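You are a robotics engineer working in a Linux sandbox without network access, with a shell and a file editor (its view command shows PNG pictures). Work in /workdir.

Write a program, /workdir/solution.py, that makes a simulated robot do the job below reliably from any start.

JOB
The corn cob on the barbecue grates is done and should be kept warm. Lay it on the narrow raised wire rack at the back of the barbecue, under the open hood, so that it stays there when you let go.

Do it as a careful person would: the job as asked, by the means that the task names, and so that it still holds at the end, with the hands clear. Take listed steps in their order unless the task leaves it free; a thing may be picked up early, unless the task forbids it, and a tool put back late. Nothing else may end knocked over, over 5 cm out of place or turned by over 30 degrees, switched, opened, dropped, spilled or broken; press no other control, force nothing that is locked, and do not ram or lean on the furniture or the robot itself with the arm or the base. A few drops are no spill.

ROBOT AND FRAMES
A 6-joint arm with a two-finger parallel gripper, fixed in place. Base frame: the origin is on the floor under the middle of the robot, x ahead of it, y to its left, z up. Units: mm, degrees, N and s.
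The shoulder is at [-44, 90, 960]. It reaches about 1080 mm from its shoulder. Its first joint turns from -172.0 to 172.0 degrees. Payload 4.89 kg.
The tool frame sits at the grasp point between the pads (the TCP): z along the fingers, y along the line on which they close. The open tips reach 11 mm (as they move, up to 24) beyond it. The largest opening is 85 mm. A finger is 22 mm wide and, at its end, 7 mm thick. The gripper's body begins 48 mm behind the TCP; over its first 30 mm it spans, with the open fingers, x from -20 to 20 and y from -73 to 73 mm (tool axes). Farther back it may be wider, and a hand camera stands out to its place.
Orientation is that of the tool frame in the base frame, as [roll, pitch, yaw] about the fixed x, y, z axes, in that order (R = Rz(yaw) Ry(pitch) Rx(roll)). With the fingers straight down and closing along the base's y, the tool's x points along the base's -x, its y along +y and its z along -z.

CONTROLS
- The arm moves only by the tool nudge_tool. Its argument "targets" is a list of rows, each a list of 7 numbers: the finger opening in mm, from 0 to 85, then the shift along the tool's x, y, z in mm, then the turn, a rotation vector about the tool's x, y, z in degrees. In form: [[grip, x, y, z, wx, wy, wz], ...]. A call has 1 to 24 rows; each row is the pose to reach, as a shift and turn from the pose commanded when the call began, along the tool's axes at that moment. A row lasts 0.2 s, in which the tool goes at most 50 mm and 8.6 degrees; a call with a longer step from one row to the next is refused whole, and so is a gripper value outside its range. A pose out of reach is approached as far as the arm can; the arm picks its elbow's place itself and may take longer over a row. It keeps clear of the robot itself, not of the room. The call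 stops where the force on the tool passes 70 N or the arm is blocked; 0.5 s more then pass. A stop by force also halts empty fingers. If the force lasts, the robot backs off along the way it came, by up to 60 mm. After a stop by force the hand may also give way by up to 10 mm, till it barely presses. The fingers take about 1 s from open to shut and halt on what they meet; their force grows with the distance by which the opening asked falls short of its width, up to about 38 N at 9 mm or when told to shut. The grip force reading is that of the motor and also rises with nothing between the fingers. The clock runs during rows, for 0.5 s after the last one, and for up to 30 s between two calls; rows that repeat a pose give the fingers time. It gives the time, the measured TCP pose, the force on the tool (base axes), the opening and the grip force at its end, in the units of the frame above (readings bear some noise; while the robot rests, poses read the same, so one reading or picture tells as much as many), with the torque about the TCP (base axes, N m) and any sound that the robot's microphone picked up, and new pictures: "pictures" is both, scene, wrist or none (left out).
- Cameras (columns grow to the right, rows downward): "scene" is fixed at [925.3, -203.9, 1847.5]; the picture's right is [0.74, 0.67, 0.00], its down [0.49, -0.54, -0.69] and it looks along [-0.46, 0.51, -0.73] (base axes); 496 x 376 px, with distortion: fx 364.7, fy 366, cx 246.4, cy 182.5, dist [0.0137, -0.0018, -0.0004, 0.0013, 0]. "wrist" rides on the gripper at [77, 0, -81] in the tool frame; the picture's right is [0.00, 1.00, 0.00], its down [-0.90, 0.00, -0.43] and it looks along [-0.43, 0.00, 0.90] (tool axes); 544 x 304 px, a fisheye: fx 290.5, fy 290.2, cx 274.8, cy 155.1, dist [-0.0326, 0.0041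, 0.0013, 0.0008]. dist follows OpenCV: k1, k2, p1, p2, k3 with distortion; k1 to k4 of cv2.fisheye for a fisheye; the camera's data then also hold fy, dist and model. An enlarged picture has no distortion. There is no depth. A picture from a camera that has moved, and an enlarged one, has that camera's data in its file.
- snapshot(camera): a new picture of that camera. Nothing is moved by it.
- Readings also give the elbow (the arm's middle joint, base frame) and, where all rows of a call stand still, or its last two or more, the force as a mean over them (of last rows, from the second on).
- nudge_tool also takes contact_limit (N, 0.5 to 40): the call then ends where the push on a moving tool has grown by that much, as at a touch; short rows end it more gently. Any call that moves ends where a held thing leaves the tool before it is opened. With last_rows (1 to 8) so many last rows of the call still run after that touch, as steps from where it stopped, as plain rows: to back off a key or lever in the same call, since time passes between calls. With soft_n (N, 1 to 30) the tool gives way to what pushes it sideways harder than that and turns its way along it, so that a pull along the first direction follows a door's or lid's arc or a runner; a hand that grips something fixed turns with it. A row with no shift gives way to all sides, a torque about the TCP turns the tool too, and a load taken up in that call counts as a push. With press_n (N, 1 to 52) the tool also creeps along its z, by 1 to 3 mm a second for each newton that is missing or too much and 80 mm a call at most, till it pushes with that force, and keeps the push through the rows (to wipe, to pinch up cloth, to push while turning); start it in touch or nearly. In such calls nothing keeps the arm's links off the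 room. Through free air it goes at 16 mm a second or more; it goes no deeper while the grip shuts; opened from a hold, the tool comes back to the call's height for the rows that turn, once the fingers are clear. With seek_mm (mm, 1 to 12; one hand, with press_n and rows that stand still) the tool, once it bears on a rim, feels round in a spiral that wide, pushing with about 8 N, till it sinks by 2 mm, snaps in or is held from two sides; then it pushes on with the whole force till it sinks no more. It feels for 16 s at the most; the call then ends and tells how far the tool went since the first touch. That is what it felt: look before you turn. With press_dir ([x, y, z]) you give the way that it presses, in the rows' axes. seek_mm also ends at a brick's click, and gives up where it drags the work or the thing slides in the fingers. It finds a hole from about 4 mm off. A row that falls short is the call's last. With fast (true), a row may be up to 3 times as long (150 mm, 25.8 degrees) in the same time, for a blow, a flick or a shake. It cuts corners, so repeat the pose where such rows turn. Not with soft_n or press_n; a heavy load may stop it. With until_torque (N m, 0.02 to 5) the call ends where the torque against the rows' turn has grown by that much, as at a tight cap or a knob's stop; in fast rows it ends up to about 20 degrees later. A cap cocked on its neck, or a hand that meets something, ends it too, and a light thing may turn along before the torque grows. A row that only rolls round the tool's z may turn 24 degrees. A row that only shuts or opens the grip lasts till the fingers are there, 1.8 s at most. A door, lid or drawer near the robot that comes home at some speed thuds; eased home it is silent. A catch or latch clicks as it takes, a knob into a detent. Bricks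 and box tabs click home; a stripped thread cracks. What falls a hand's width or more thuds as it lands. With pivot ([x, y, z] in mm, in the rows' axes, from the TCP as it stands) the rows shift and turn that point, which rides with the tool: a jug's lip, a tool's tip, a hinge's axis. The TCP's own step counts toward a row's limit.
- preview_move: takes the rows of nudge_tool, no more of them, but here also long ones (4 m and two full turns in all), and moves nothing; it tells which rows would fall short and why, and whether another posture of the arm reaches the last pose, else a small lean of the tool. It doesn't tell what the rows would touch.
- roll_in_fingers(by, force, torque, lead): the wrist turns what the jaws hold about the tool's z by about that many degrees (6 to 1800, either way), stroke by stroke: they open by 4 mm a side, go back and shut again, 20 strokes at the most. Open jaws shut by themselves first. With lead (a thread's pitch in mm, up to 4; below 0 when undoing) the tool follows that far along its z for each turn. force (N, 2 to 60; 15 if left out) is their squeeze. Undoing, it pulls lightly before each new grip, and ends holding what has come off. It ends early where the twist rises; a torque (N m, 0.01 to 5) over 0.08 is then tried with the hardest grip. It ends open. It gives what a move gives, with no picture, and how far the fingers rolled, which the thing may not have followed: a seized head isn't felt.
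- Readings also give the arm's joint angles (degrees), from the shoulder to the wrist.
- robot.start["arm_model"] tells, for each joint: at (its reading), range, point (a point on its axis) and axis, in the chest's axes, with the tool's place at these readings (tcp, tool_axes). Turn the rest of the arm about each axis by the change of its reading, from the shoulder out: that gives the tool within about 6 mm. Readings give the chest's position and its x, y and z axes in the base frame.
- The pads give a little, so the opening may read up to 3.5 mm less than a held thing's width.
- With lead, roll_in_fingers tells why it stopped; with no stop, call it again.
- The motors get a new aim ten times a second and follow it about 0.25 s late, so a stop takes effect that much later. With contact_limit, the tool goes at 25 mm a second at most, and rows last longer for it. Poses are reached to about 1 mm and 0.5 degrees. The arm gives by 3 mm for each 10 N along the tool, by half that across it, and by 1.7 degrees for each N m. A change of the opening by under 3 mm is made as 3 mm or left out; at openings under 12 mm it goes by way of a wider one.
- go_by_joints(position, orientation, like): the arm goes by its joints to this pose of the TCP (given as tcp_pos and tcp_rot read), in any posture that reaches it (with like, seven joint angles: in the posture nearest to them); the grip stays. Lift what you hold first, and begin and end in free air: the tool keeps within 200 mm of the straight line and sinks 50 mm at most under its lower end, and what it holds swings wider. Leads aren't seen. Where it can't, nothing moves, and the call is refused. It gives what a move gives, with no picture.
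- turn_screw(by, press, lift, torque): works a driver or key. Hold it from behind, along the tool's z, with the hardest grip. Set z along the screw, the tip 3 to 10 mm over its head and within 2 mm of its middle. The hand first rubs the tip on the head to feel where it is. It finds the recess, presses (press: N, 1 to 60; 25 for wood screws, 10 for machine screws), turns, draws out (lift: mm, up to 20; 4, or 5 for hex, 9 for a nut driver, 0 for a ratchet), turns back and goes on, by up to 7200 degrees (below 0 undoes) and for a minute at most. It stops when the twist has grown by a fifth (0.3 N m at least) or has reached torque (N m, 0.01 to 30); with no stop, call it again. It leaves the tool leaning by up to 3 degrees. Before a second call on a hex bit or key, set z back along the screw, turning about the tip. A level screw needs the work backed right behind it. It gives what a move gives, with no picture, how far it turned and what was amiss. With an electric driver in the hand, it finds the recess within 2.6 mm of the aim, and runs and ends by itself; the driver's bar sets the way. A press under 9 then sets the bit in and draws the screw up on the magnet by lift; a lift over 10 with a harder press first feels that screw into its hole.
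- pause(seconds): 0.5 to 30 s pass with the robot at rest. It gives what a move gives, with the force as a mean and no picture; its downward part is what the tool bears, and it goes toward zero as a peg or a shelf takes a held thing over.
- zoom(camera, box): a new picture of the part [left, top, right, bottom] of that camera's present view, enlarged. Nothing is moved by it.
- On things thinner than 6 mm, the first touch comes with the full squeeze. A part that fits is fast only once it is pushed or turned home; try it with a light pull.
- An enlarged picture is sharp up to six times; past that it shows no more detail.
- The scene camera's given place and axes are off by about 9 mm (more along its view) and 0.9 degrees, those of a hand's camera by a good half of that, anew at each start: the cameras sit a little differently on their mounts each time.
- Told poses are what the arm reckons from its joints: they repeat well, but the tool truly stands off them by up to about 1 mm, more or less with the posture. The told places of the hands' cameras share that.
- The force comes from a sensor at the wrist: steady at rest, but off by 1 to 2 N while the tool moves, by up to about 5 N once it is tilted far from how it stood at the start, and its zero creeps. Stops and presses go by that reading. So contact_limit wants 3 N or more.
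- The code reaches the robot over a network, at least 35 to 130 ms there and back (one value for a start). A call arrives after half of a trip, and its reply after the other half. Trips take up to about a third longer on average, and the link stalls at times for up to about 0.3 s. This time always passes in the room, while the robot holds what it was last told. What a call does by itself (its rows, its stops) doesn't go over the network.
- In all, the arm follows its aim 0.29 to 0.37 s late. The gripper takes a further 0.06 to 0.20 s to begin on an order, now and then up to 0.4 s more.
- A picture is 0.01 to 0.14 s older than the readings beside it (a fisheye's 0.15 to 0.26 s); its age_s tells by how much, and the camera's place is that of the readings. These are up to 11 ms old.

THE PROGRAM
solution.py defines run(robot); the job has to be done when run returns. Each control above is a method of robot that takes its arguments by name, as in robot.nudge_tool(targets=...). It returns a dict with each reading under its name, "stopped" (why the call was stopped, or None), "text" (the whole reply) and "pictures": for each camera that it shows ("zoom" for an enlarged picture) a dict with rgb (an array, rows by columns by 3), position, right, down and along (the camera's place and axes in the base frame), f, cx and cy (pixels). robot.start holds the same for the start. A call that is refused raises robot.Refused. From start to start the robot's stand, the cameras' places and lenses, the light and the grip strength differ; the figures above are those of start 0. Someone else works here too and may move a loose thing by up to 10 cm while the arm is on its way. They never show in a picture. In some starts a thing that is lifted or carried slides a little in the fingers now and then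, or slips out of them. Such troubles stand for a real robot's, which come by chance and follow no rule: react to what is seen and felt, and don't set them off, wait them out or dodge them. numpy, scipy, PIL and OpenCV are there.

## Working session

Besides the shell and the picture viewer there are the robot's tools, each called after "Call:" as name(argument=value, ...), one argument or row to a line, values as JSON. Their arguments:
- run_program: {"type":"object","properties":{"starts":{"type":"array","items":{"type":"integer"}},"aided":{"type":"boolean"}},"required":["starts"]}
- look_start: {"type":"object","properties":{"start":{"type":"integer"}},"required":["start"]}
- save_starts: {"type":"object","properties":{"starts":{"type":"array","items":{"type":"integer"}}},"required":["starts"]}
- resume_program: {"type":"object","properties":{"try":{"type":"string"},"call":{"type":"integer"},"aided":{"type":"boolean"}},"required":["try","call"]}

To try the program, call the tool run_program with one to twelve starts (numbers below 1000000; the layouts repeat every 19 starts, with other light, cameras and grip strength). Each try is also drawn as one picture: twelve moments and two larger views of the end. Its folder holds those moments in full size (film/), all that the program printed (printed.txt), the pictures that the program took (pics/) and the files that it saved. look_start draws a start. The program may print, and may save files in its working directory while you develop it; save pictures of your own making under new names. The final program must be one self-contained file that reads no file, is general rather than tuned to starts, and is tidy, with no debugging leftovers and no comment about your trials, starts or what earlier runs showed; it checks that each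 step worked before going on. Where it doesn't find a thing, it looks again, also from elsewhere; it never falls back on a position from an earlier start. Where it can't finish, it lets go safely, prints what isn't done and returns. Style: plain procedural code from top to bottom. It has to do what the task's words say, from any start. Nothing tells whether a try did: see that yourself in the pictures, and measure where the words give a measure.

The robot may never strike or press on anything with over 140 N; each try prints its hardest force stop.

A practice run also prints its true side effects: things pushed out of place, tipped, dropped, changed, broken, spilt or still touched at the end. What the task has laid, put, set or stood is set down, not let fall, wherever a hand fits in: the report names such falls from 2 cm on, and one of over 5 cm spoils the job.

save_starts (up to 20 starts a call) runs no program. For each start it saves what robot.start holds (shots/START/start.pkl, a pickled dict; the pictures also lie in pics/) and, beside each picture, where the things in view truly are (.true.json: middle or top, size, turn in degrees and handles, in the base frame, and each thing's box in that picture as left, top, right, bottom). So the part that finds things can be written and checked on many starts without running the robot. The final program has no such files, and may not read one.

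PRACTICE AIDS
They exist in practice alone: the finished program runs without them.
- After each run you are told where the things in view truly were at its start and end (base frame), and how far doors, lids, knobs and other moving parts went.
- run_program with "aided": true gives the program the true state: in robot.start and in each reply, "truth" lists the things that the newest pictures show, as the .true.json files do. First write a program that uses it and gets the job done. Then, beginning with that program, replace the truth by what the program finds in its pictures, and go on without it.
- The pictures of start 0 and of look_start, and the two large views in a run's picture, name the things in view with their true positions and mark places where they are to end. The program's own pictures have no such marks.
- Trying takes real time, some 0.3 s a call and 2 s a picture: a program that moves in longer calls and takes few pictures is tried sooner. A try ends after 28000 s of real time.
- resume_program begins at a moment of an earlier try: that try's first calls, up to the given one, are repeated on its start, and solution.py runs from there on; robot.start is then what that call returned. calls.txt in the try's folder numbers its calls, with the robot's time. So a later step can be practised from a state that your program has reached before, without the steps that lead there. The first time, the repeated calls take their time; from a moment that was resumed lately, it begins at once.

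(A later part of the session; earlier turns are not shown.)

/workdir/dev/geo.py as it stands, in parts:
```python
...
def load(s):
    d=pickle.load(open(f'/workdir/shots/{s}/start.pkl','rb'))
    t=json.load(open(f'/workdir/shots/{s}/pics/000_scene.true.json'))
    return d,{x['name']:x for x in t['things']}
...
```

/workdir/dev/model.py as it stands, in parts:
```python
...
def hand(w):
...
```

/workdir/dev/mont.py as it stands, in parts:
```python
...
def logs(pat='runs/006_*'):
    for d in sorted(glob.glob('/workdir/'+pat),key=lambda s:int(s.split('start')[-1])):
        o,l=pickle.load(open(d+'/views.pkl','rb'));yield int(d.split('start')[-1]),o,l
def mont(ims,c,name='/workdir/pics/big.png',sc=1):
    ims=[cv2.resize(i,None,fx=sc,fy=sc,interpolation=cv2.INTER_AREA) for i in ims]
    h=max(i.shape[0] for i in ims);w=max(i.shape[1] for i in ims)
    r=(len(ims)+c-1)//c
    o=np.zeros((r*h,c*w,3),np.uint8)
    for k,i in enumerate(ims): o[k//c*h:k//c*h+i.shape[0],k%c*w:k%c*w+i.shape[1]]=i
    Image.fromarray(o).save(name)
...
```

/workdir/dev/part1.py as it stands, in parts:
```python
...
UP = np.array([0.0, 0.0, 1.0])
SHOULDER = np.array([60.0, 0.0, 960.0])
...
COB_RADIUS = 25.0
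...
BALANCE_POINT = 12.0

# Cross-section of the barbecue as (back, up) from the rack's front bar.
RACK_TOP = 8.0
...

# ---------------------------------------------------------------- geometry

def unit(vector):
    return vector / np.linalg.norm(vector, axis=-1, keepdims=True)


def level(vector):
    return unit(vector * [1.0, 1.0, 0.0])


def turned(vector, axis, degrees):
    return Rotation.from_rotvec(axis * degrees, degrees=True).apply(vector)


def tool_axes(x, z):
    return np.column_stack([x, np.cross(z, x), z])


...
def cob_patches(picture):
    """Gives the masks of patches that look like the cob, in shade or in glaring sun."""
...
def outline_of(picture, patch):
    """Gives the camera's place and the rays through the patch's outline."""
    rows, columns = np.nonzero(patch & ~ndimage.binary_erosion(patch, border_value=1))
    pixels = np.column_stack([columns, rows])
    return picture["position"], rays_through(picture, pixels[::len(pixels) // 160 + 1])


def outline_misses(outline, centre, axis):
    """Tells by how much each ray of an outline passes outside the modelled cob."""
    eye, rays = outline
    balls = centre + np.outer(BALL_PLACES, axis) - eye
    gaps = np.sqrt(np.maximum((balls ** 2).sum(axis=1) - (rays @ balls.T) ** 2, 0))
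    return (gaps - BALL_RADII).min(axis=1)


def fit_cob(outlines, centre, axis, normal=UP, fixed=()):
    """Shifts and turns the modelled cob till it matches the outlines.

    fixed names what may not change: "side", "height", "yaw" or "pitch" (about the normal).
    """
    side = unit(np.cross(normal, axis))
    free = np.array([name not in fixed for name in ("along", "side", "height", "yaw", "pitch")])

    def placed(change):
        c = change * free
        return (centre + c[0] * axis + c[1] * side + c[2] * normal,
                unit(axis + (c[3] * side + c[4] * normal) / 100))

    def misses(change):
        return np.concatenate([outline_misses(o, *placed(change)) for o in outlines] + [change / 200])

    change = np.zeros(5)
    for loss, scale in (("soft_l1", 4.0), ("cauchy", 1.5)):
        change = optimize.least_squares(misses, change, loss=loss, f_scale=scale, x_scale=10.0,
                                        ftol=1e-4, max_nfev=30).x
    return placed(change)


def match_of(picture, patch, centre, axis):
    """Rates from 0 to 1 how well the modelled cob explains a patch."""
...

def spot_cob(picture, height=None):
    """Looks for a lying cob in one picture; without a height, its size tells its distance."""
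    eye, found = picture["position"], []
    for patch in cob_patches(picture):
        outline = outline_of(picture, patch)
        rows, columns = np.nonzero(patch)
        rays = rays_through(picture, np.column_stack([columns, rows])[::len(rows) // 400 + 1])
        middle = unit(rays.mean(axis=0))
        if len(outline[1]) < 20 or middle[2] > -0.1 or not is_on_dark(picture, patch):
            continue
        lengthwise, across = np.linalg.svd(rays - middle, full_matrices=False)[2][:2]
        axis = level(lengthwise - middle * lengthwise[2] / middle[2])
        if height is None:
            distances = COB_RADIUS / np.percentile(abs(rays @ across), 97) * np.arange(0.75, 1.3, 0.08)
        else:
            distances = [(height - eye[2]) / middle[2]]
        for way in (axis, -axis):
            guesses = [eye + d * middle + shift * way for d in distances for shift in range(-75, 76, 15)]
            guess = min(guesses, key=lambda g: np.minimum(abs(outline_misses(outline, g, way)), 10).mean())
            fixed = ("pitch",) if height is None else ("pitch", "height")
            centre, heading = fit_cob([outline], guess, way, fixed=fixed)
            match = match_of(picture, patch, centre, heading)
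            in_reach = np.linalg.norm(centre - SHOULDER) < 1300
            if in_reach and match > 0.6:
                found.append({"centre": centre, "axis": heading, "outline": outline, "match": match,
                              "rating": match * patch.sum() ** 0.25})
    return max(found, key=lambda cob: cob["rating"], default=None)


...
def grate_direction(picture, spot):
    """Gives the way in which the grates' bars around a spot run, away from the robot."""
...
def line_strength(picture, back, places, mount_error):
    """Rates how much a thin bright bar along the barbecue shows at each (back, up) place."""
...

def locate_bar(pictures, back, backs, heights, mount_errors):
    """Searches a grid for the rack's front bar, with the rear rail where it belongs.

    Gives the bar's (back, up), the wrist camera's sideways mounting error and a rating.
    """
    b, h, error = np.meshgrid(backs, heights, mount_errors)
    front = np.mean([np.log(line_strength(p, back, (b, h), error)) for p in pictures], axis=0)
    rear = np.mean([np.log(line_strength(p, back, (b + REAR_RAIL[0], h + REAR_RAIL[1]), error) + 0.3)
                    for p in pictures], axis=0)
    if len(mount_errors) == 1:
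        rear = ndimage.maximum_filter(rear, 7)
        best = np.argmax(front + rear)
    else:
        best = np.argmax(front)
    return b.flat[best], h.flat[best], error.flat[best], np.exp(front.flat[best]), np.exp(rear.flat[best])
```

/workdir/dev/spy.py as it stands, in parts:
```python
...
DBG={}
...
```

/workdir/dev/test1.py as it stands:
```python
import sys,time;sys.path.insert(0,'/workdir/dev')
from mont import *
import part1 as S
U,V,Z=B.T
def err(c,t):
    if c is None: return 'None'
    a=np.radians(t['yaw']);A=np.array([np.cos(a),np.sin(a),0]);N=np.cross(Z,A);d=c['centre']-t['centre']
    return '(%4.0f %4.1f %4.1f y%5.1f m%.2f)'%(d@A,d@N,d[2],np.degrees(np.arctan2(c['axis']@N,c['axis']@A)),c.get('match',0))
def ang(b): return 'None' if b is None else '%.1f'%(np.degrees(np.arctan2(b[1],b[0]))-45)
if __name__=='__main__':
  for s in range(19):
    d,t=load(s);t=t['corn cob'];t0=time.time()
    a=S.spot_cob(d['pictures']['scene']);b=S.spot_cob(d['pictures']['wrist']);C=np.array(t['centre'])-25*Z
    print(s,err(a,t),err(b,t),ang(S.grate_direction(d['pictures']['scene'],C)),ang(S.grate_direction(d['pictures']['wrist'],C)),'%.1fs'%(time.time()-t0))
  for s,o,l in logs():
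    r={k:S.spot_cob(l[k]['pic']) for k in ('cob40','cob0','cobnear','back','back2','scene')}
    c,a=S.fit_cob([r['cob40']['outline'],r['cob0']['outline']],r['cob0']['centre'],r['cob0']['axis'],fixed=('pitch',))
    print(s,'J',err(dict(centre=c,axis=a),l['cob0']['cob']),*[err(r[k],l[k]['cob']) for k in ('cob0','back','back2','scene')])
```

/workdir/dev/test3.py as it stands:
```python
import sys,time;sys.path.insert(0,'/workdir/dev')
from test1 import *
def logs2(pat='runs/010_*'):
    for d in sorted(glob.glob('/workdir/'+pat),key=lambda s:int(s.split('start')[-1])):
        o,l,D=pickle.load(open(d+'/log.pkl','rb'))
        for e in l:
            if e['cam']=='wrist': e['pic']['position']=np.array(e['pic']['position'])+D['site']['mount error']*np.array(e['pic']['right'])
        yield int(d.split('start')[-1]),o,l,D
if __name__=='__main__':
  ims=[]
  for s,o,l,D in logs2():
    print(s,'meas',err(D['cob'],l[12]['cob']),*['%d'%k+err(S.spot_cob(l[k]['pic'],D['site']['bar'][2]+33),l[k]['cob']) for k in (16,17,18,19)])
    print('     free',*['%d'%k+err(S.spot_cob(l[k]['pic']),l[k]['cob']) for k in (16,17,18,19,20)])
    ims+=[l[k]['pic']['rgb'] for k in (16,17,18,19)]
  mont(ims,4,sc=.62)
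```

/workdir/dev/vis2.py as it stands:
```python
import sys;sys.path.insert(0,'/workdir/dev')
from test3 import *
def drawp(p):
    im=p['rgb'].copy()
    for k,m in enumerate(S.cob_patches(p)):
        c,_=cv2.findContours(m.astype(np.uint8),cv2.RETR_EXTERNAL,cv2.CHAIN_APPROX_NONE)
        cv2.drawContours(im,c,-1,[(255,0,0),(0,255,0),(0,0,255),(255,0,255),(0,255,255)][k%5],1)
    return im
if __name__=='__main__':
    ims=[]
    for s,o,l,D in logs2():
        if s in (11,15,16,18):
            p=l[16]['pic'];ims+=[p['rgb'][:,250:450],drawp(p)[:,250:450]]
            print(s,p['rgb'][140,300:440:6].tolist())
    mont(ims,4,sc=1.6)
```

```bash
cd /workdir; python3 - <<'E'
s=open('/workdir/dev/part1.py').read()
a=s.index('# Cross-section of the barbecue');b=s.index('# ---------------------------------------------------------------- geometry')
s=s[:a]+'''# The rack, from its front bar: the height of its wires and the (back, up) of its rear rail.
RACK_TOP = 8.0
REAR_RAIL = (161.0, 28.0)

# The hand. A cover overhangs the rack, so the hand goes in aslant, midway between bar and cover.
OPEN = 85.0
COB_AHEAD = 6.0  # from the TCP to the held cob's axis
SHUT_TIPS = 24.5  # from the TCP to the shut fingertips
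LAY_TILT = 45.0
LAY_START = (-5.0, 80.0)
LAY_END = (43.0, 32.0)
NUDGE_TILT = 60.0
NUDGE_TO = 70.0
WELL_INSIDE = 54.0

# Viewpoints of the wrist camera, as the TCP's (back, up) and the tool's tilt.
BAR_VIEWS = ((-60, 160, 35), (-70, 110, 55), (-125, 35, 75))
RACK_VIEW = (-85, 110, 50)
GRATES_VIEW = (-250, 110, 15)


'''+s[b:]
open('/workdir/dev/part1.py','w').write(s)
E
cat > dev/part2.py <<'E'


# ---------------------------------------------------------------- moving and looking
# "now" holds the robot's newest readings and "site" what is known of the barbecue.

def pose_of(now):
    axes = Rotation.from_euler("xyz", now["tcp_rot"], degrees=True).as_matrix()
    return np.array(now["tcp_pos"], float), axes


def is_holding(now):
    return 1.3 * COB_RADIUS < now["grip_width"] < 2.4 * COB_RADIUS and now["gripper_force"] > 5


def place_at(site, along, back, up):
    return site["origin"] + along * site["along"] + back * site["back"] + up * UP


def site_place(site, point):
    return np.array([site["along"], site["back"], UP]) @ (point - site["origin"])


def leaning(site, tilt, rolled=False):
    """Gives the tool's axes with the fingers tilted from straight down toward the back."""
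    return tool_axes(site["along"] if rolled else -site["along"], turned(-UP, site["along"], tilt))


def glide(robot, now, position, axes, grip, step=30.0, **options):
    """Moves straight to a pose, easing in and out. Gives why it was stopped, or None."""
    for _ in range(4):
        start, start_axes = pose_of(now)
        shift = (position - start) @ start_axes
        turn = Rotation.from_matrix(start_axes.T @ axes).as_rotvec(degrees=True)
        count = int(max(np.linalg.norm(shift) / step, np.linalg.norm(turn) / 5.5)) + 2
        times = np.linspace(0, 1, min(count, 24) + 1)[1:]
        shares = min(1, 24 / count) * times ** 2 * (3 - 2 * times)
        rows = [[grip, *(share * shift), *(share * turn)] for share in shares]
        now.update(robot.nudge_tool(targets=rows, **options))
        if now["stopped"] or count <= 24:
            break
    return now["stopped"]


def travel(robot, now, position, axes, grip=OPEN, step=30.0):
    """Moves the empty hand through free air."""
    stopped = glide(robot, now, position, axes, grip, step)
    if stopped or np.linalg.norm(pose_of(now)[0] - position) > 30:
        raise RuntimeError(f"the arm did not get where it should ({stopped or 'out of reach'})")


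def set_fingers(robot, now, grip):
    now.update(robot.nudge_tool(targets=[[grip, 0, 0, 0, 0, 0, 0]]))


def roll_over(robot, now):
    """Rolls the empty hand by half a turn, the way that its last joint has room for."""
    step = -18.0 if now["joint angles"][-1] > 0 else 18.0
    now.update(robot.nudge_tool(targets=[[OPEN, 0, 0, 0, 0, 0, step * k] for k in range(1, 11)]))


def let_go(robot, now):
    """Opens the fingers just enough to free what they hold, and draws them straight back."""
    grip = min(now["grip_width"] + 8, OPEN)
    set_fingers(robot, now, grip)
    position, axes = pose_of(now)
    glide(robot, now, position - 55 * axes[:, 2], axes, grip, step=6)


def wrist_picture(robot, now, mount_error=0.0):
    """Takes a picture once the arm has settled, and corrects the camera's place in it."""
    now.update(robot.pause(seconds=0.5))
    picture = dict(robot.snapshot(camera="wrist")["pictures"]["wrist"])
    picture["position"] = np.array(picture["position"]) + mount_error * np.array(picture["right"])
    return picture


def scene_picture(robot):
    return robot.snapshot(camera="scene")["pictures"]["scene"]


def view_from(robot, now, site, along, view, rolled=False):
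    back, up, tilt = view
    travel(robot, now, place_at(site, along, back, up), leaning(site, tilt, rolled))
    return wrist_picture(robot, now, site.get("mount error", 0.0))


# ---------------------------------------------------------------- finding things

def site_around(picture):
    """Gives axes for the barbecue with their origin in the cob, if it shows on the grates."""
    cob = spot_cob(picture)
    back = grate_direction(picture, cob["centre"] - COB_RADIUS * UP) if cob else None
    return None if back is None else {"origin": cob["centre"], "along": np.cross(back, UP), "back": back}


def find_barbecue(robot, now):
    """Finds the cob and the way the grates run, from afar and then from above."""
    home, home_axes = pose_of(now)
    for swing in (0, -25, 25, -50, 50):
        if swing:
            travel(robot, now, SHOULDER + turned(home - SHOULDER, UP, swing), turned(home_axes.T, UP, swing).T)
        rough = site_around(scene_picture(robot)) or site_around(wrist_picture(robot, now))
        for view in ((-50, 330, 5), (-120, 300, 25)) if rough else ():
            site = site_around(view_from(robot, now, rough, -40, view))
            if site:
                return site
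    raise RuntimeError("the cob was not found on the grates")


def survey_rack(robot, now, grates):
    """Measures the rack's front bar from afar, then from near with the hand either way up.

    Rolling the hand over tells how far the wrist camera sits off its given place.
    """
    ahead, aside = grates["back"], grates["along"]
    robot_along, robot_back, _ = site_place(grates, SHOULDER)
    for along in robot_along + np.array([60.0, -30.0, 150.0]):
        back = min(0.0, robot_back + 520)
        pictures = [view_from(robot, now, grates, along, (back, up, tilt))
                    for up, tilt in ((420, 60), (320, 70), (230, 80))]
        bar = place_at(grates, along, 0, 0)
        bar, _, clear = locate_bar(pictures, bar, ahead, np.arange(100, 480, 2.0), np.arange(100, 340, 2.0), [0.0])
        if not clear:
            continue
        site = {"origin": bar, "along": aside, "back": ahead}
        for rolled in (False, True):
            pictures += [view_from(robot, now, site, 0, view, rolled) for view in BAR_VIEWS]
            roll_over(robot, now)
        steps = np.arange(-24, 24.1, 0.75)
        site["origin"], site["mount error"], clear = locate_bar(pictures, bar, ahead, steps, steps, steps[10:-10])
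        if clear:
            return site
    raise RuntimeError("the warming rack was not found")


def is_on_rack(site, cob):
    _, back, up = site_place(site, cob["centre"])
    return -40 < back < REAR_RAIL[0] + 30 and -40 < up < 100


def is_on_grates(site, cob):
    _, back, up = site_place(site, cob["centre"])
    return -450 < back < REAR_RAIL[0] and -280 < up < -130


def cob_on_rack(robot, now, site, along):
    """Looks at the rack from near. Gives the cob if it lies there, or None."""
    picture = view_from(robot, now, site, np.clip(along, -300, 300), RACK_VIEW)
    cob = spot_cob(picture, site["origin"][2] + RACK_TOP + COB_RADIUS)
    return cob if cob and is_on_rack(site, cob) else None


def find_cob(robot, now, site, expected):
    """Searches rack and grates for the cob, first where it is expected."""
    along, _, up = site_place(site, expected)
    views = ((0, RACK_VIEW), (-90, GRATES_VIEW))
    for shift in (0, -220, 220, -110):
        for offset, view in views if up > 0 else views[::-1]:
            picture = view_from(robot, now, site, np.clip(along + shift + offset, -300, 300), view)
            cob = spot_cob(picture) or spot_cob(scene_picture(robot))
            if cob and is_on_rack(site, cob):
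                cob = cob_on_rack(robot, now, site, site_place(site, cob["centre"])[0])
            if cob and (is_on_rack(site, cob) or is_on_grates(site, cob)):
                return cob
    raise RuntimeError("the cob was not found again, on the rack or on the grates")


# ---------------------------------------------------------------- handling the cob

def across_cob(site, cob, tilt):
    """Gives the tool's axes for fingers that close across the cob, the camera away from the rack."""
    x = level(cob["axis"]) * (1 if cob["axis"] @ (site["along"] + 0.6 * site["back"]) < 0 else -1)
    return turned(tool_axes(x, -UP).T, site["along"], tilt).T


def lean_for(site, cob):
    """Tells how far the hand has to tilt over the cob to stay clear of the rack."""
    return np.clip((site_place(site, cob["centre"])[1] + 130) / 3, 0, 20)


def measure_cob(robot, now, site, cob):
    """Looks at the cob from the front and from above. Gives its place if both views agree."""
    outlines = []
    for tilt, gain in ((40, 0.5), (0, 1.5)):
        axes = across_cob(site, cob, tilt + gain * lean_for(site, cob))
        travel(robot, now, cob["centre"] - 170 * axes[:, 2], axes)
        cob = spot_cob(wrist_picture(robot, now, site["mount error"]))
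        if cob is None or not is_on_grates(site, cob):
            return None
        outlines.append(cob["outline"])
    centre, axis = fit_cob(outlines, cob["centre"], cob["axis"])
    agree = all(np.median(abs(outline_misses(outline, centre, axis))) < 3 for outline in outlines)
    return {"centre": centre, "axis": axis} if agree else None


def is_still_there(picture, cob):
    for patch in cob_patches(picture):
        centre, axis = fit_cob([outline_of(picture, patch)], cob["centre"], cob["axis"], ("height", "pitch"))
        shift = centre - cob["centre"]
        in_place = abs(shift @ axis) < 20 and np.linalg.norm(np.cross(shift, axis)) < 9
        if in_place and axis @ cob["axis"] > 0.99 and match_of(picture, patch, centre, axis) > 0.55:
            return True
    return False


def reach_round_cob(robot, now, site, cob):
    """Brings the open fingers down round the cob's balance point. Tells whether that worked."""
    cob = measure_cob(robot, now, site, cob)
    if cob is None:
        return False
    x = across_cob(site, cob, 0)[:, 0]
    z = leaning(site, lean_for(site, cob))[:, 2]
    axes = tool_axes(x, unit(z - (z @ x) * x))
    grasp = cob["centre"] + BALANCE_POINT * cob["axis"] - COB_AHEAD * axes[:, 2]
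    if unit(np.cross(axes[:, 2], site["along"])) @ (grasp - site["origin"]) < 80:
        raise RuntimeError("the cob lies under the rack, out of the hand's reach")
    if glide(robot, now, grasp - 55 * axes[:, 2], axes, OPEN, step=10, contact_limit=10):
        return False
    if not is_still_there(wrist_picture(robot, now, site["mount error"]), cob):
        return False
    glide(robot, now, grasp, axes, OPEN, contact_limit=8)
    return np.linalg.norm(pose_of(now)[0] - grasp) < 6


def touch_down(robot, now, site):
    """Feels the held cob down onto the rack. Tells whether it arrived there.

    After an early touch, a firmer push lets a cob that hangs askew settle in the fingers.
    """
    for limit in (3, 7):
        touched = glide(robot, now, place_at(site, 0, *LAY_END), leaning(site, LAY_TILT), 0,
                        step=3.5, contact_limit=limit)
        if not touched or not is_holding(now):
            return False
        if site_place(site, pose_of(now)[0])[2] < LAY_END[1] + 16 + limit:
            return True
    return False


def move_cob_to_rack(robot, now, site):
    """Grips the cob, carries it over the grates and lowers it on the rack, or else back where it lay."""
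    grasp, axes = pose_of(now)
    route = [(grasp - 55 * axes[:, 2], axes),
             (place_at(site, 0, -150, site_place(site, grasp)[2] + 100), leaning(site, 25)),
             (place_at(site, 0, -90, LAY_START[1]), leaning(site, LAY_TILT)),
             (place_at(site, 0, *LAY_START), leaning(site, LAY_TILT))]
    set_fingers(robot, now, 0)
    passed = 0
    while passed < len(route) and is_holding(now) and not glide(robot, now, *route[passed], 0, step=22):
        passed += 1
    if passed == len(route) and is_holding(now) and touch_down(robot, now, site):
        return
    for pose in route[:passed][::-1]:
        if is_holding(now):
            glide(robot, now, *pose, 0, step=22)
    if is_holding(now):
        glide(robot, now, grasp + 8 * axes[:, 2], axes, 0, step=4, contact_limit=8)


def nudge_cob(robot, now, site, cob):
    """Eases the cob from the rack's open front edge to its middle with the shut fingertips."""
    along, back, _ = site_place(site, cob["centre"] + BALANCE_POINT * cob["axis"])
    axes = leaning(site, NUDGE_TILT)
    height = RACK_TOP + COB_RADIUS - 5
    outside, before, behind = (place_at(site, along, tips, height) - SHUT_TIPS * axes[:, 2]
                               for tips in (-50, min(back, WELL_INSIDE) - 45, NUDGE_TO - COB_RADIUS))
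    travel(robot, now, outside, axes, 0)
    set_fingers(robot, now, 0)
    if not glide(robot, now, before, axes, 0, step=8, contact_limit=8):
        glide(robot, now, behind, axes, 0, step=3, contact_limit=8)
    travel(robot, now, outside, axes, 0, step=15)


def stays_put(robot, now, site, cob):
    now.update(robot.pause(seconds=2.0))
    later = cob_on_rack(robot, now, site, site_place(site, cob["centre"])[0])
    return later is not None and abs((later["centre"] - cob["centre"]) @ site["back"]) < 8


def give_up(robot, now):
    """Sets down whatever is still held, and draws the hand back."""
    if is_holding(now):
        position, axes = pose_of(now)
        glide(robot, now, position - 350 * UP, axes, 0, contact_limit=5)
    let_go(robot, now)


# ---------------------------------------------------------------- the job

def run(robot):
    now = dict(robot.start)
    try:
        grates = find_barbecue(robot, now)
        site = survey_rack(robot, now, grates)
        expected = grates["origin"]
        for _ in range(12):
            cob = find_cob(robot, now, site, expected)
            if is_on_grates(site, cob):
                if reach_round_cob(robot, now, site, cob):
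                    move_cob_to_rack(robot, now, site)
                let_go(robot, now)
            elif site_place(site, cob["centre"])[1] < WELL_INSIDE:
                nudge_cob(robot, now, site, cob)
            elif stays_put(robot, now, site, cob):
                travel(robot, now, place_at(site, 0, *GRATES_VIEW[:2]), leaning(site, LAY_TILT))
                print("Done: the cob lies on the warming rack.")
                return
            expected = pose_of(now)[0]
        raise RuntimeError("repeated attempts did not leave it lying well inside the rack")
    except (RuntimeError, robot.Refused) as trouble:
        print(f"Not done: the cob is not known to lie safely on the warming rack; {trouble}.")
        give_up(robot, now)
E
python3 - <<'E'
s=open('/workdir/dev/part1.py').read()
a=s.index('def locate_bar')
s=s[:a]+'''def locate_bar(pictures, origin, back, backs, ups, mount_errors):
    """Searches a grid about an origin for the rack's front bar, with the rear rail where it belongs.

    Gives a point of the bar, the wrist camera's sideways mounting error and whether both bars show clearly.
    """
    b, h, error = np.meshgrid(origin @ back + backs, origin[2] + ups, mount_errors)
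    front = np.mean([np.log(line_strength(p, back, (b, h), error)) for p in pictures], axis=0)
    rear = np.mean([np.log(line_strength(p, back, (b + REAR_RAIL[0], h + REAR_RAIL[1]), error) + 0.3)
                    for p in pictures], axis=0)
    rear = ndimage.maximum_filter(rear, int(14 / (backs[1] - backs[0])))
    best = np.argmax(front + rear)
    bar = origin + (b.flat[best] - origin @ back) * back + (h.flat[best] - origin[2]) * UP
    DBG.setdefault('q',[]).append((round(np.exp(front.flat[best]),1),round(np.exp(rear.flat[best]),1)))
    return bar, error.flat[best], front.flat[best] > np.log(2.5) and rear.flat[best] > np.log(1.5)
'''
s=s.replace('''def fit_cob(outlines, centre, axis, normal=UP, fixed=()):
    """Shifts and turns the modelled cob till it matches the outlines.

    fixed names what may not change: "side", "height", "yaw" or "pitch" (about the normal).
    """
    side = unit(np.cross(normal, axis))''','''def fit_cob(outlines, centre, axis, fixed=()):
    """Shifts and turns the modelled cob till it matches the outlines; "height" and "pitch" may be fixed."""
    side = unit(np.cross(UP, axis))''').replace("c[2] * normal,\n                unit(axis + (c[3] * side + c[4] * normal) / 100))","c[2] * UP,\n                unit(axis + (c[3] * side + c[4] * UP) / 100))")
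open('/workdir/dev/part1.py','w').write(s)
E
cat > dev/test4.py <<'E'
import sys;sys.path.insert(0,'/workdir/dev')
from test3 import *
import types
M=types.ModuleType('m');exec(open('/workdir/dev/part1.py').read()+open('/workdir/dev/part2.py').read(),M.__dict__);M.DBG={}
for s,o,l,D in logs2():
    me=D['site']['mount error']
    P=[dict(e['pic'],position=e['pic']['position']-me*np.array(e['pic']['right'])) for e in l[2:11]]
    org_=np.array(l[0]['cob']['centre']);back=D['site']['back'];al=np.cross(back,Z);org_=org_+al*((D['site']['bar']-org_)@al)
    t0=time.time()
    b,_,c=M.locate_bar(P[:3],org_,back,np.arange(100,480,2.),np.arange(100,340,2.),[0.])
    st=np.arange(-24,24.1,.75);b2,e,c2=M.locate_bar(P,b,back,st,st,st[10:-10]);dt=time.time()-t0
    a=[M.spot_cob(l[k]['pic']) for k in (11,12)]
    c_,ax=M.fit_cob([x['outline'] for x in a],a[1]['centre'],a[1]['axis']);cob=dict(centre=c_,axis=ax)
    print(s,((b-o)@B).round(1),((b2-o)@B).round(1),e,M.DBG['q'][-2:],'%.1fs'%dt,err(cob,l[12]['cob']),'pitch %.1f'%np.degrees(ax[2]),[round(float(np.median(abs(M.outline_misses(x['outline'],c_,ax)))),1) for x in a],M.is_still_there(l[13]['pic'],cob),M.is_still_there(l[13]['pic'],dict(centre=c_+40*ax,axis=ax)))
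for s,o,l in logs():
    g=M.site_around(l['hover']['pic']);print(s,ang(g and g['back']),end='; ')
E
python3 dev/test4.py | sed 's/np.float64//g'
```

```text
4 [ 221.9  -78.2 1182. ] [ 221.8  -82.  1172.2] -9.0 [((5.2), (3.7)), ((5.9), (4.0))] 0.9s (   0  0.1  0.3 y -0.4 m0.00) pitch -0.2 [0.7, 0.6] True False
5 [ 110.2  -92.  1168. ] [ 110.2  -82.3 1170.2] 4.5 [((5.7), (3.6)), ((5.7), (3.9))] 0.8s ( -12 -0.6 -1.7 y -0.1 m0.00) pitch -0.3 [0.5, 0.5] True True
7 [ 171.4  -80.7 1170. ] [ 171.4  -81.4 1172.2] 3.0 [((7.3), (2.9)), ((6.8), (3.2))] 0.8s (  -2 -0.3 -1.4 y  0.6 m0.00) pitch 0.5 [0.5, 0.7] True False
11 [ 210.6  -82.7 1172. ] [ 210.6  -81.2 1171.2] -0.75 [((7.7), (3.1)), ((7.2), (3.6))] 0.8s (  -4 -0.3 -1.8 y -0.3 m0.00) pitch 0.1 [0.5, 0.4] True False
15 [ 104.4  -76.2 1172. ] [ 104.4  -79.9 1172. ] -0.75 [((7.4), (3.5)), ((6.8), (3.7))] 0.8s (   1  0.5 -2.5 y  1.0 m0.00) pitch -0.6 [0.4, 1.1] True False
16 [  99.6  -87.7 1182. ] [  99.6  -85.4 1173. ] -6.0 [((6.8), (2.8)), ((6.6), (3.3))] 0.8s (  -4 -0.5  0.6 y  0.3 m0.00) pitch 1.3 [0.8, 0.7] True False
17 [ 110.2  -81.5 1172. ] [ 110.2  -80.7 1172. ] 0.75 [((5.6), (4.2)), ((6.3), (4.4))] 0.7s (  -3  2.3 -0.5 y  0.2 m0.00) pitch -0.2 [0.5, 0.5] True False
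18 [ 115.5  -89.4 1172. ] [ 115.6  -81.9 1172.8] 3.75 [((5.8), (3.6)), ((6.1), (4.1))] 0.8s (  -1  1.2  0.9 y -0.4 m0.00) pitch -0.0 [0.4, 0.5] True False
1 0.4; 2 0.0; 3 0.0; 4 0.0; 5 0.0; 6 0.4; 8 0.4; 9 0.0; 10 0.4; 12 0.4; 14 -0.4; 16 0.4; 
```

```bash
cd /workdir; python3 - <<'E'
s=open('/workdir/dev/part1.py').read()
s=s.replace('''def spot_cob(picture, height=None):
    """Looks for a lying cob in one picture; without a height, its size tells its distance."""''','''def spot_cob(picture, height=None, pointing=None):
    """Looks for a lying cob in one picture. Without a height, its size tells its distance.

    pointing tells roughly where its tip points, for views that don't show the husk.
    """''')
s=s.replace("for way in (axis, -axis):","for way in (axis, -axis) if pointing is None else [axis if axis @ pointing > 0 else -axis]:")
open('/workdir/dev/part1.py','w').write(s)
s=open('/workdir/dev/part2.py').read()
a=s.index('def is_still_there');b=s.index('def reach_round_cob')
s=s[:a]+'''def is_still_there(picture, cob):
    seen = spot_cob(picture, cob["centre"][2], cob["axis"])
    if seen is None or seen["axis"] @ cob["axis"] < 0.97:
        return False
    shift = seen["centre"] - cob["centre"]
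    return abs(shift @ seen["axis"]) < 20 and np.linalg.norm(np.cross(shift, seen["axis"])) < 9


'''+s[b:]
open('/workdir/dev/part2.py','w').write(s)
E
python3 dev/test4.py | sed 's/np.float64//g' | awk '{print $1,$(NF-1),$NF}' | head -8
cat > dev/spy.py <<'E'


# ---- practice harness
import pickle
DBG={}
_U=np.array([.5**.5,-.5**.5,0]);_V=np.array([.5**.5,.5**.5,0])
class Spy:
    def __init__(s,r):
        s.r=r;s.start=r.start;s.Refused=r.Refused;s.log=[];s.last=None;s.now=None;s.hook=None;s.ev=[]
        t={x['name']:x for x in r.start.get('truth',[])}
        s.o=np.array(t['warming rack']['centre'][:2]+[0.]) if t else None
    def __getattr__(s,n):
        f=getattr(s.r,n)
        def g(**k):
            a=f(**k)
            if 'tcp_pos' in a: s.now={q:v for q,v in a.items() if q not in('pictures','text','truth')}
            if a.get('stopped'):
                q=np.array(a['tcp_pos'])-s.o
                s.ev.append('STOP(t%.0f %s v%.0f z%.0f w%.0f)'%(a['time_s'],'touch' if 'as much as was asked' in a['stopped'] else a['stopped'][:70],q@_V,q[2],a['grip_width']))
            if n=='snapshot':
                x=[x for x in a.get('truth',[]) if x['name']=='corn cob'];x=x[0] if x else None
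                s.log.append(dict(cam=k['camera'],pic=a['pictures'][k['camera']],cob=x,now=s.now))
                if x:
                    q=np.array(x['centre'])-s.o;m=(round(q@_U),round(q@_V),round(q[2]),round(x['yaw']+45))
                    if s.last is None or max(abs(np.subtract(m,s.last)))>2: s.ev.append('cob#%d%s'%(len(s.log)-1,str(m).replace(' ','')));s.last=m
            return a
        return g
def _trace(name):
    f=globals()[name]
    def g(robot,*a,**k):
        r=f(robot,*a,**k)
        if name=='survey_rack': DBG['site']=r
        robot.ev.append(name.split('_')[0]+('' if r is None else '=%s'%r if isinstance(r,(bool,np.bool_)) else '+'))
        return r
    globals()[name]=g
for _n in ('survey_rack','find_cob','measure_cob','reach_round_cob','touch_down','nudge_cob','stays_put','give_up'): _trace(_n)
_run=run
def run(robot):
    s=Spy(robot)
    try: globals().get('_scenario',_run)(s)
    finally:
        print(*s.ev)
        pickle.dump((s.o,s.log,DBG),open('log.pkl','wb'))
        if 'site' in DBG:
            q=DBG['site']['origin']-s.o;b=DBG['site']['back']
            print('bar v %.1f z %.1f yaw %.1f mount %.1f'%(q@_V,q[2],np.degrees(np.arctan2(b[1],b[0]))-45,DBG['site']['mount error']),'q',np.array(DBG['q']).tolist())
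E
cat dev/part1.py dev/part2.py dev/spy.py > solution.py; python3 -c "import solution"
```

```text
4 True False
5 True False
7 True False
11 True False
15 True False
16 True False
17 True False
18 True False
```

Call:
run_program(
  starts=[101,202,303,404,505,606],
  aided=true,
)

```text
start 101: the program ran to its end; ended at 121 s after 76 calls; force stops 0; side effects: none; picture: runs/011_start101/film.png
truly, at the start (base frame, mm): corn cob middle [644.0, 89.0, 960.0], turned -33.0 degrees; warming rack middle [618.0, 629.0, 1185.0], turned -45.0 degrees
truly, at the end (base frame, mm): corn cob middle [679.0, 537.0, 1205.0], turned -48.0 degrees; warming rack middle [618.0, 629.0, 1185.0], turned -45.0 degrees; smoker lid middle [549.0, 417.0, 949.0], turned -45.0 degrees; smoker box middle [549.0, 417.0, 903.0], turned -45.0 degrees; grill grate middle [671.0, 295.0, 925.0], turned -45.0 degrees; grill hood middle [669.0, 678.0, 1358.0], turned to 95.0 degrees (shut 0.0, open 95.0); grill grate middle [391.0, 575.0, 925.0], turned -45.0 degrees
truly, parts that move: right igniter button slides from 0 (shut) to 5 (open) mm: -0 at the start, -0 to -0 on the way, -0 at the end; grill hood turns from 0 (shut) to 95 (open) degrees: 95 at the start, 95 to 95 on the way, 95 at the end; right rear burner knob turns from 0 (shut) to 180 (open) degrees: 0 at the start, 0 to 0 on the way, 0 at the end; fourth burner knob turns from 0 (shut) to 180 (open) degrees: 0 at the start, 0 to 0 on the way, 0 at the end; third burner knob turns from 0 (shut) to 180 (open) degrees: 0 at the start, 0 to 0 on the way, 0 at the end; grill drip tray slides from 0 (shut) to 440 (open) mm: 0 at the start, 0 to 0 on the way, 0 at the end
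Done: the cob lies on the warming rack.
cob#0(400,-363,960,12) survey+ find+ measure+ reach=True STOP(t85 touch v-50 z1215 w48) touch=True cob#15(108,-37,1205,-1) find+ nudge cob#17(108,-22,1205,-3) find+ stays=True
bar v -83.7 z 1171.2 yaw -0.4 mount -1.5 q [[6.7, 3.5], [6.8, 3.9]]

start 202: the program ran to its end; ended at 112 s after 76 calls; force stops 0; side effects: none; picture: runs/011_start202/film.png
truly, at the start (base frame, mm): corn cob middle [680.0, 125.0, 960.0], turned -33.0 degrees; warming rack middle [653.0, 664.0, 1185.0], turned -45.0 degrees
truly, at the end (base frame, mm): corn cob middle [711.0, 586.0, 1205.0], turned -46.0 degrees; warming rack middle [653.0, 664.0, 1185.0], turned -45.0 degrees; smoker lid middle [585.0, 453.0, 949.0], turned -45.0 degrees; smoker box middle [585.0, 453.0, 903.0], turned -45.0 degrees; grill grate middle [707.0, 331.0, 925.0], turned -45.0 degrees; grill hood middle [704.0, 713.0, 1358.0], turned to 95.0 degrees (shut 0.0, open 95.0); grill grate middle [426.0, 611.0, 925.0], turned -45.0 degrees
truly, parts that move: grill hood turns from 0 (shut) to 95 (open) degrees: 95 at the start, 95 to 95 on the way, 95 at the end; right igniter button slides from 0 (shut) to 5 (open) mm: -0 at the start, -0 to -0 on the way, -0 at the end; right rear burner knob turns from 0 (shut) to 180 (open) degrees: 0 at the start, 0 to 0 on the way, 0 at the end; fourth burner knob turns from 0 (shut) to 180 (open) degrees: 0 at the start, 0 to 0 on the way, 0 at the end; third burner knob turns from 0 (shut) to 180 (open) degrees: 0 at the start, 0 to 0 on the way, 0 at the end; grill drip tray slides from 0 (shut) to 440 (open) mm: 0 at the start, 0 to 0 on the way, 0 at the end
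Done: the cob lies on the warming rack.
cob#0(400,-362,960,12) survey+ find+ measure+ reach=True STOP(t78 touch v-50 z1216 w48) touch=True cob#15(95,-39,1205,0) find+ nudge cob#17(96,-14,1205,-1) find+ stays=True
bar v -84.1 z 1172.8 yaw 0.4 mount -3.8 q [[6.5, 2.8], [6.7, 3.2]]

start 303: the program ran to its end; ended at 115 s after 76 calls; force stops 0; side effects: none; picture: runs/011_start303/film.png
truly, at the start (base frame, mm): corn cob middle [644.0, 89.0, 960.0], turned -33.0 degrees; warming rack middle [618.0, 629.0, 1185.0], turned -45.0 degrees
truly, at the end (base frame, mm): corn cob middle [677.0, 545.0, 1205.0], turned -39.0 degrees; warming rack middle [618.0, 629.0, 1185.0], turned -45.0 degrees; smoker lid middle [549.0, 417.0, 949.0], turned -45.0 degrees; thermometer needle middle [589.0, 615.0, 1520.0], turned to -108.0 degrees (shut -125.0, open 125.0); smoker box middle [549.0, 417.0, 903.0], turned -45.0 degrees; grill grate middle [671.0, 295.0, 925.0], turned -45.0 degrees; grill hood middle [669.0, 678.0, 1358.0], turned to 95.0 degrees (shut 0.0, open 95.0); grill grate middle [391.0, 575.0, 925.0], turned -45.0 degrees
truly, parts that move: thermometer needle turns from -125 (shut) to 125 (open) degrees: -108 at the start, -108 to -108 on the way, -108 at the end; grill hood turns from 0 (shut) to 95 (open) degrees: 95 at the start, 95 to 95 on the way, 95 at the end; right rear burner knob turns from 0 (shut) to 180 (open) degrees: 0 at the start, 0 to 0 on the way, 0 at the end; fourth burner knob turns from 0 (shut) to 180 (open) degrees: 0 at the start, 0 to 0 on the way, 0 at the end; right igniter button slides from 0 (shut) to 5 (open) mm: -0 at the start, -0 to -0 on the way, -0 at the end; third burner knob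 turns from 0 (shut) to 180 (open) degrees: 0 at the start, 0 to 0 on the way, 0 at the end
Done: the cob lies on the warming rack.
cob#0(400,-363,960,12) survey+ find+ measure+ reach=True STOP(t80 touch v-50 z1215 w48) touch=True cob#15(103,-44,1205,-1) find+ nudge cob#17(101,-18,1205,6) find+ stays=True
bar v -82.3 z 1171.8 yaw -0.4 mount 0.0 q [[5.3, 4.5], [5.9, 4.7]]

start 404: the program ran to its end; ended at 116 s after 76 calls; force stops 0; side effects: none; picture: runs/011_start404/film.png
truly, at the start (base frame, mm): corn cob middle [680.0, 125.0, 960.0], turned -33.0 degrees; warming rack middle [653.0, 664.0, 1185.0], turned -45.0 degrees
truly, at the end (base frame, mm): corn cob middle [713.0, 589.0, 1205.0], turned -46.0 degrees; warming rack middle [653.0, 664.0, 1185.0], turned -45.0 degrees; smoker lid middle [585.0, 453.0, 949.0], turned -45.0 degrees; smoker box middle [585.0, 453.0, 903.0], turned -45.0 degrees; grill grate middle [707.0, 331.0, 925.0], turned -45.0 degrees; grill hood middle [704.0, 713.0, 1358.0], turned to 95.0 degrees (shut 0.0, open 95.0); grill grate middle [426.0, 611.0, 925.0], turned -45.0 degrees
truly, parts that move: grill hood turns from 0 (shut) to 95 (open) degrees: 95 at the start, 95 to 95 on the way, 95 at the end; right igniter button slides from 0 (shut) to 5 (open) mm: -0 at the start, -0 to -0 on the way, -0 at the end; right rear burner knob turns from 0 (shut) to 180 (open) degrees: 0 at the start, 0 to 0 on the way, 0 at the end; fourth burner knob turns from 0 (shut) to 180 (open) degrees: 0 at the start, 0 to 0 on the way, 0 at the end; third burner knob turns from 0 (shut) to 180 (open) degrees: 0 at the start, 0 to 0 on the way, 0 at the end; grill drip tray slides from 0 (shut) to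 440 (open) mm: 0 at the start, 0 to 0 on the way, 0 at the end
Done: the cob lies on the warming rack.
cob#0(400,-362,960,12) survey+ find+ measure+ reach=True STOP(t80 touch v-49 z1215 w48) touch=True cob#15(95,-38,1205,-1) find+ nudge cob#17(95,-11,1205,-1) find+ stays=True
bar v -81.1 z 1170.9 yaw 0.4 mount 3.8 q [[5.5, 4.1], [5.5, 4.3]]

start 505: the program ran to its end; ended at 117 s after 76 calls; force stops 0; side effects: none; picture: runs/011_start505/film.png
truly, at the start (base frame, mm): corn cob middle [609.0, 195.0, 960.0], turned -33.0 degrees; warming rack middle [582.0, 735.0, 1185.0], turned -45.0 degrees
truly, at the end (base frame, mm): corn cob middle [717.0, 584.0, 1205.0], turned -43.0 degrees; warming rack middle [582.0, 735.0, 1185.0], turned -45.0 degrees; grill grate middle [636.0, 402.0, 925.0], turned -45.0 degrees; smoker lid middle [514.0, 523.0, 949.0], turned -45.0 degrees; smoker box middle [514.0, 523.0, 903.0], turned -45.0 degrees
truly, parts that move: grill hood turns from 0 (shut) to 95 (open) degrees: 95 at the start, 95 to 95 on the way, 95 at the end; fourth burner knob turns from 0 (shut) to 180 (open) degrees: 0 at the start, 0 to 0 on the way, 0 at the end; third burner knob turns from 0 (shut) to 180 (open) degrees: 0 at the start, 0 to 0 on the way, 0 at the end; right igniter button slides from 0 (shut) to 5 (open) mm: -0 at the start, -0 to -0 on the way, -0 at the end; right rear burner knob turns from 0 (shut) to 180 (open) degrees: 0 at the start, 0 to 0 on the way, 0 at the end
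Done: the cob lies on the warming rack.
cob#0(401,-363,960,12) survey+ find+ measure+ reach=True STOP(t81 touch v-48 z1215 w48) touch=True cob#15(204,-41,1205,0) find+ nudge cob#17(202,-11,1205,2) find+ stays=True
bar v -79.4 z 1169.9 yaw 0.0 mount 2.2 q [[3.8, 4.7], [5.1, 5.2]]

start 606: the program ran to its end; ended at 114 s after 78 calls; force stops 0; side effects: none; picture: runs/011_start606/film.png
truly, at the start (base frame, mm): corn cob middle [644.0, 89.0, 960.0], turned -33.0 degrees; warming rack middle [618.0, 629.0, 1185.0], turned -45.0 degrees
truly, at the end (base frame, mm): corn cob middle [669.0, 558.0, 1205.0], turned -44.0 degrees; warming rack middle [618.0, 629.0, 1185.0], turned -45.0 degrees; smoker lid middle [549.0, 417.0, 949.0], turned -45.0 degrees; smoker box middle [549.0, 417.0, 903.0], turned -45.0 degrees; grill grate middle [671.0, 295.0, 925.0], turned -45.0 degrees; grill hood middle [669.0, 678.0, 1358.0], turned to 95.0 degrees (shut 0.0, open 95.0); grill grate middle [391.0, 575.0, 925.0], turned -45.0 degrees
truly, parts that move: right igniter button slides from 0 (shut) to 5 (open) mm: -0 at the start, -0 to -0 on the way, -0 at the end; right rear burner knob turns from 0 (shut) to 180 (open) degrees: 0 at the start, 0 to 0 on the way, 0 at the end; grill hood turns from 0 (shut) to 95 (open) degrees: 95 at the start, 95 to 95 on the way, 95 at the end; fourth burner knob turns from 0 (shut) to 180 (open) degrees: 0 at the start, 0 to 0 on the way, 0 at the end; third burner knob turns from 0 (shut) to 180 (open) degrees: 0 at the start, 0 to 0 on the way, 0 at the end; grill drip tray slides from 0 (shut) to 440 (open) mm: 0 at the start, 0 to 0 on the way, 0 at the end
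Done: the cob lies on the warming rack.
cob#0(400,-363,960,12) survey+ find+ measure+ reach=True STOP(t81 touch v-51 z1216 w47) touch=True cob#16(88,-37,1205,-1) find+ nudge cob#18(86,-14,1205,1) find+ stays=True
bar v -83.3 z 1171.6 yaw 0.4 mount 0.0 q [[5.2, 3.7], [5.6, 4.4]]
```

```bash
cd /workdir; python3 - <<'E'
s=open('/workdir/dev/spy.py').read()
s=s.replace("if t else None\n    def __getattr__","if t else np.zeros(3)\n    def __getattr__")
open('/workdir/dev/spy.py','w').write(s)
E
cat dev/part1.py dev/part2.py dev/spy.py > solution.py; python3 -c "import solution"
cat > dev/chk606.py <<'E'
import sys;sys.path.insert(0,'/workdir/dev')
from vis2 import *
o,l,D=pickle.load(open('/workdir/runs/011_start606/log.pkl','rb'))
p=l[0]['pic'];c=S.spot_cob(p);print(err(c,l[0]['cob']),c and S.grate_direction(p,c['centre']-25*Z))
mont([p['rgb'],drawp(p)],2,sc=1.5)
E
python3 dev/chk606.py
```

```text
( 184 112.1 734.4 y-179.8 m0.88) None
```

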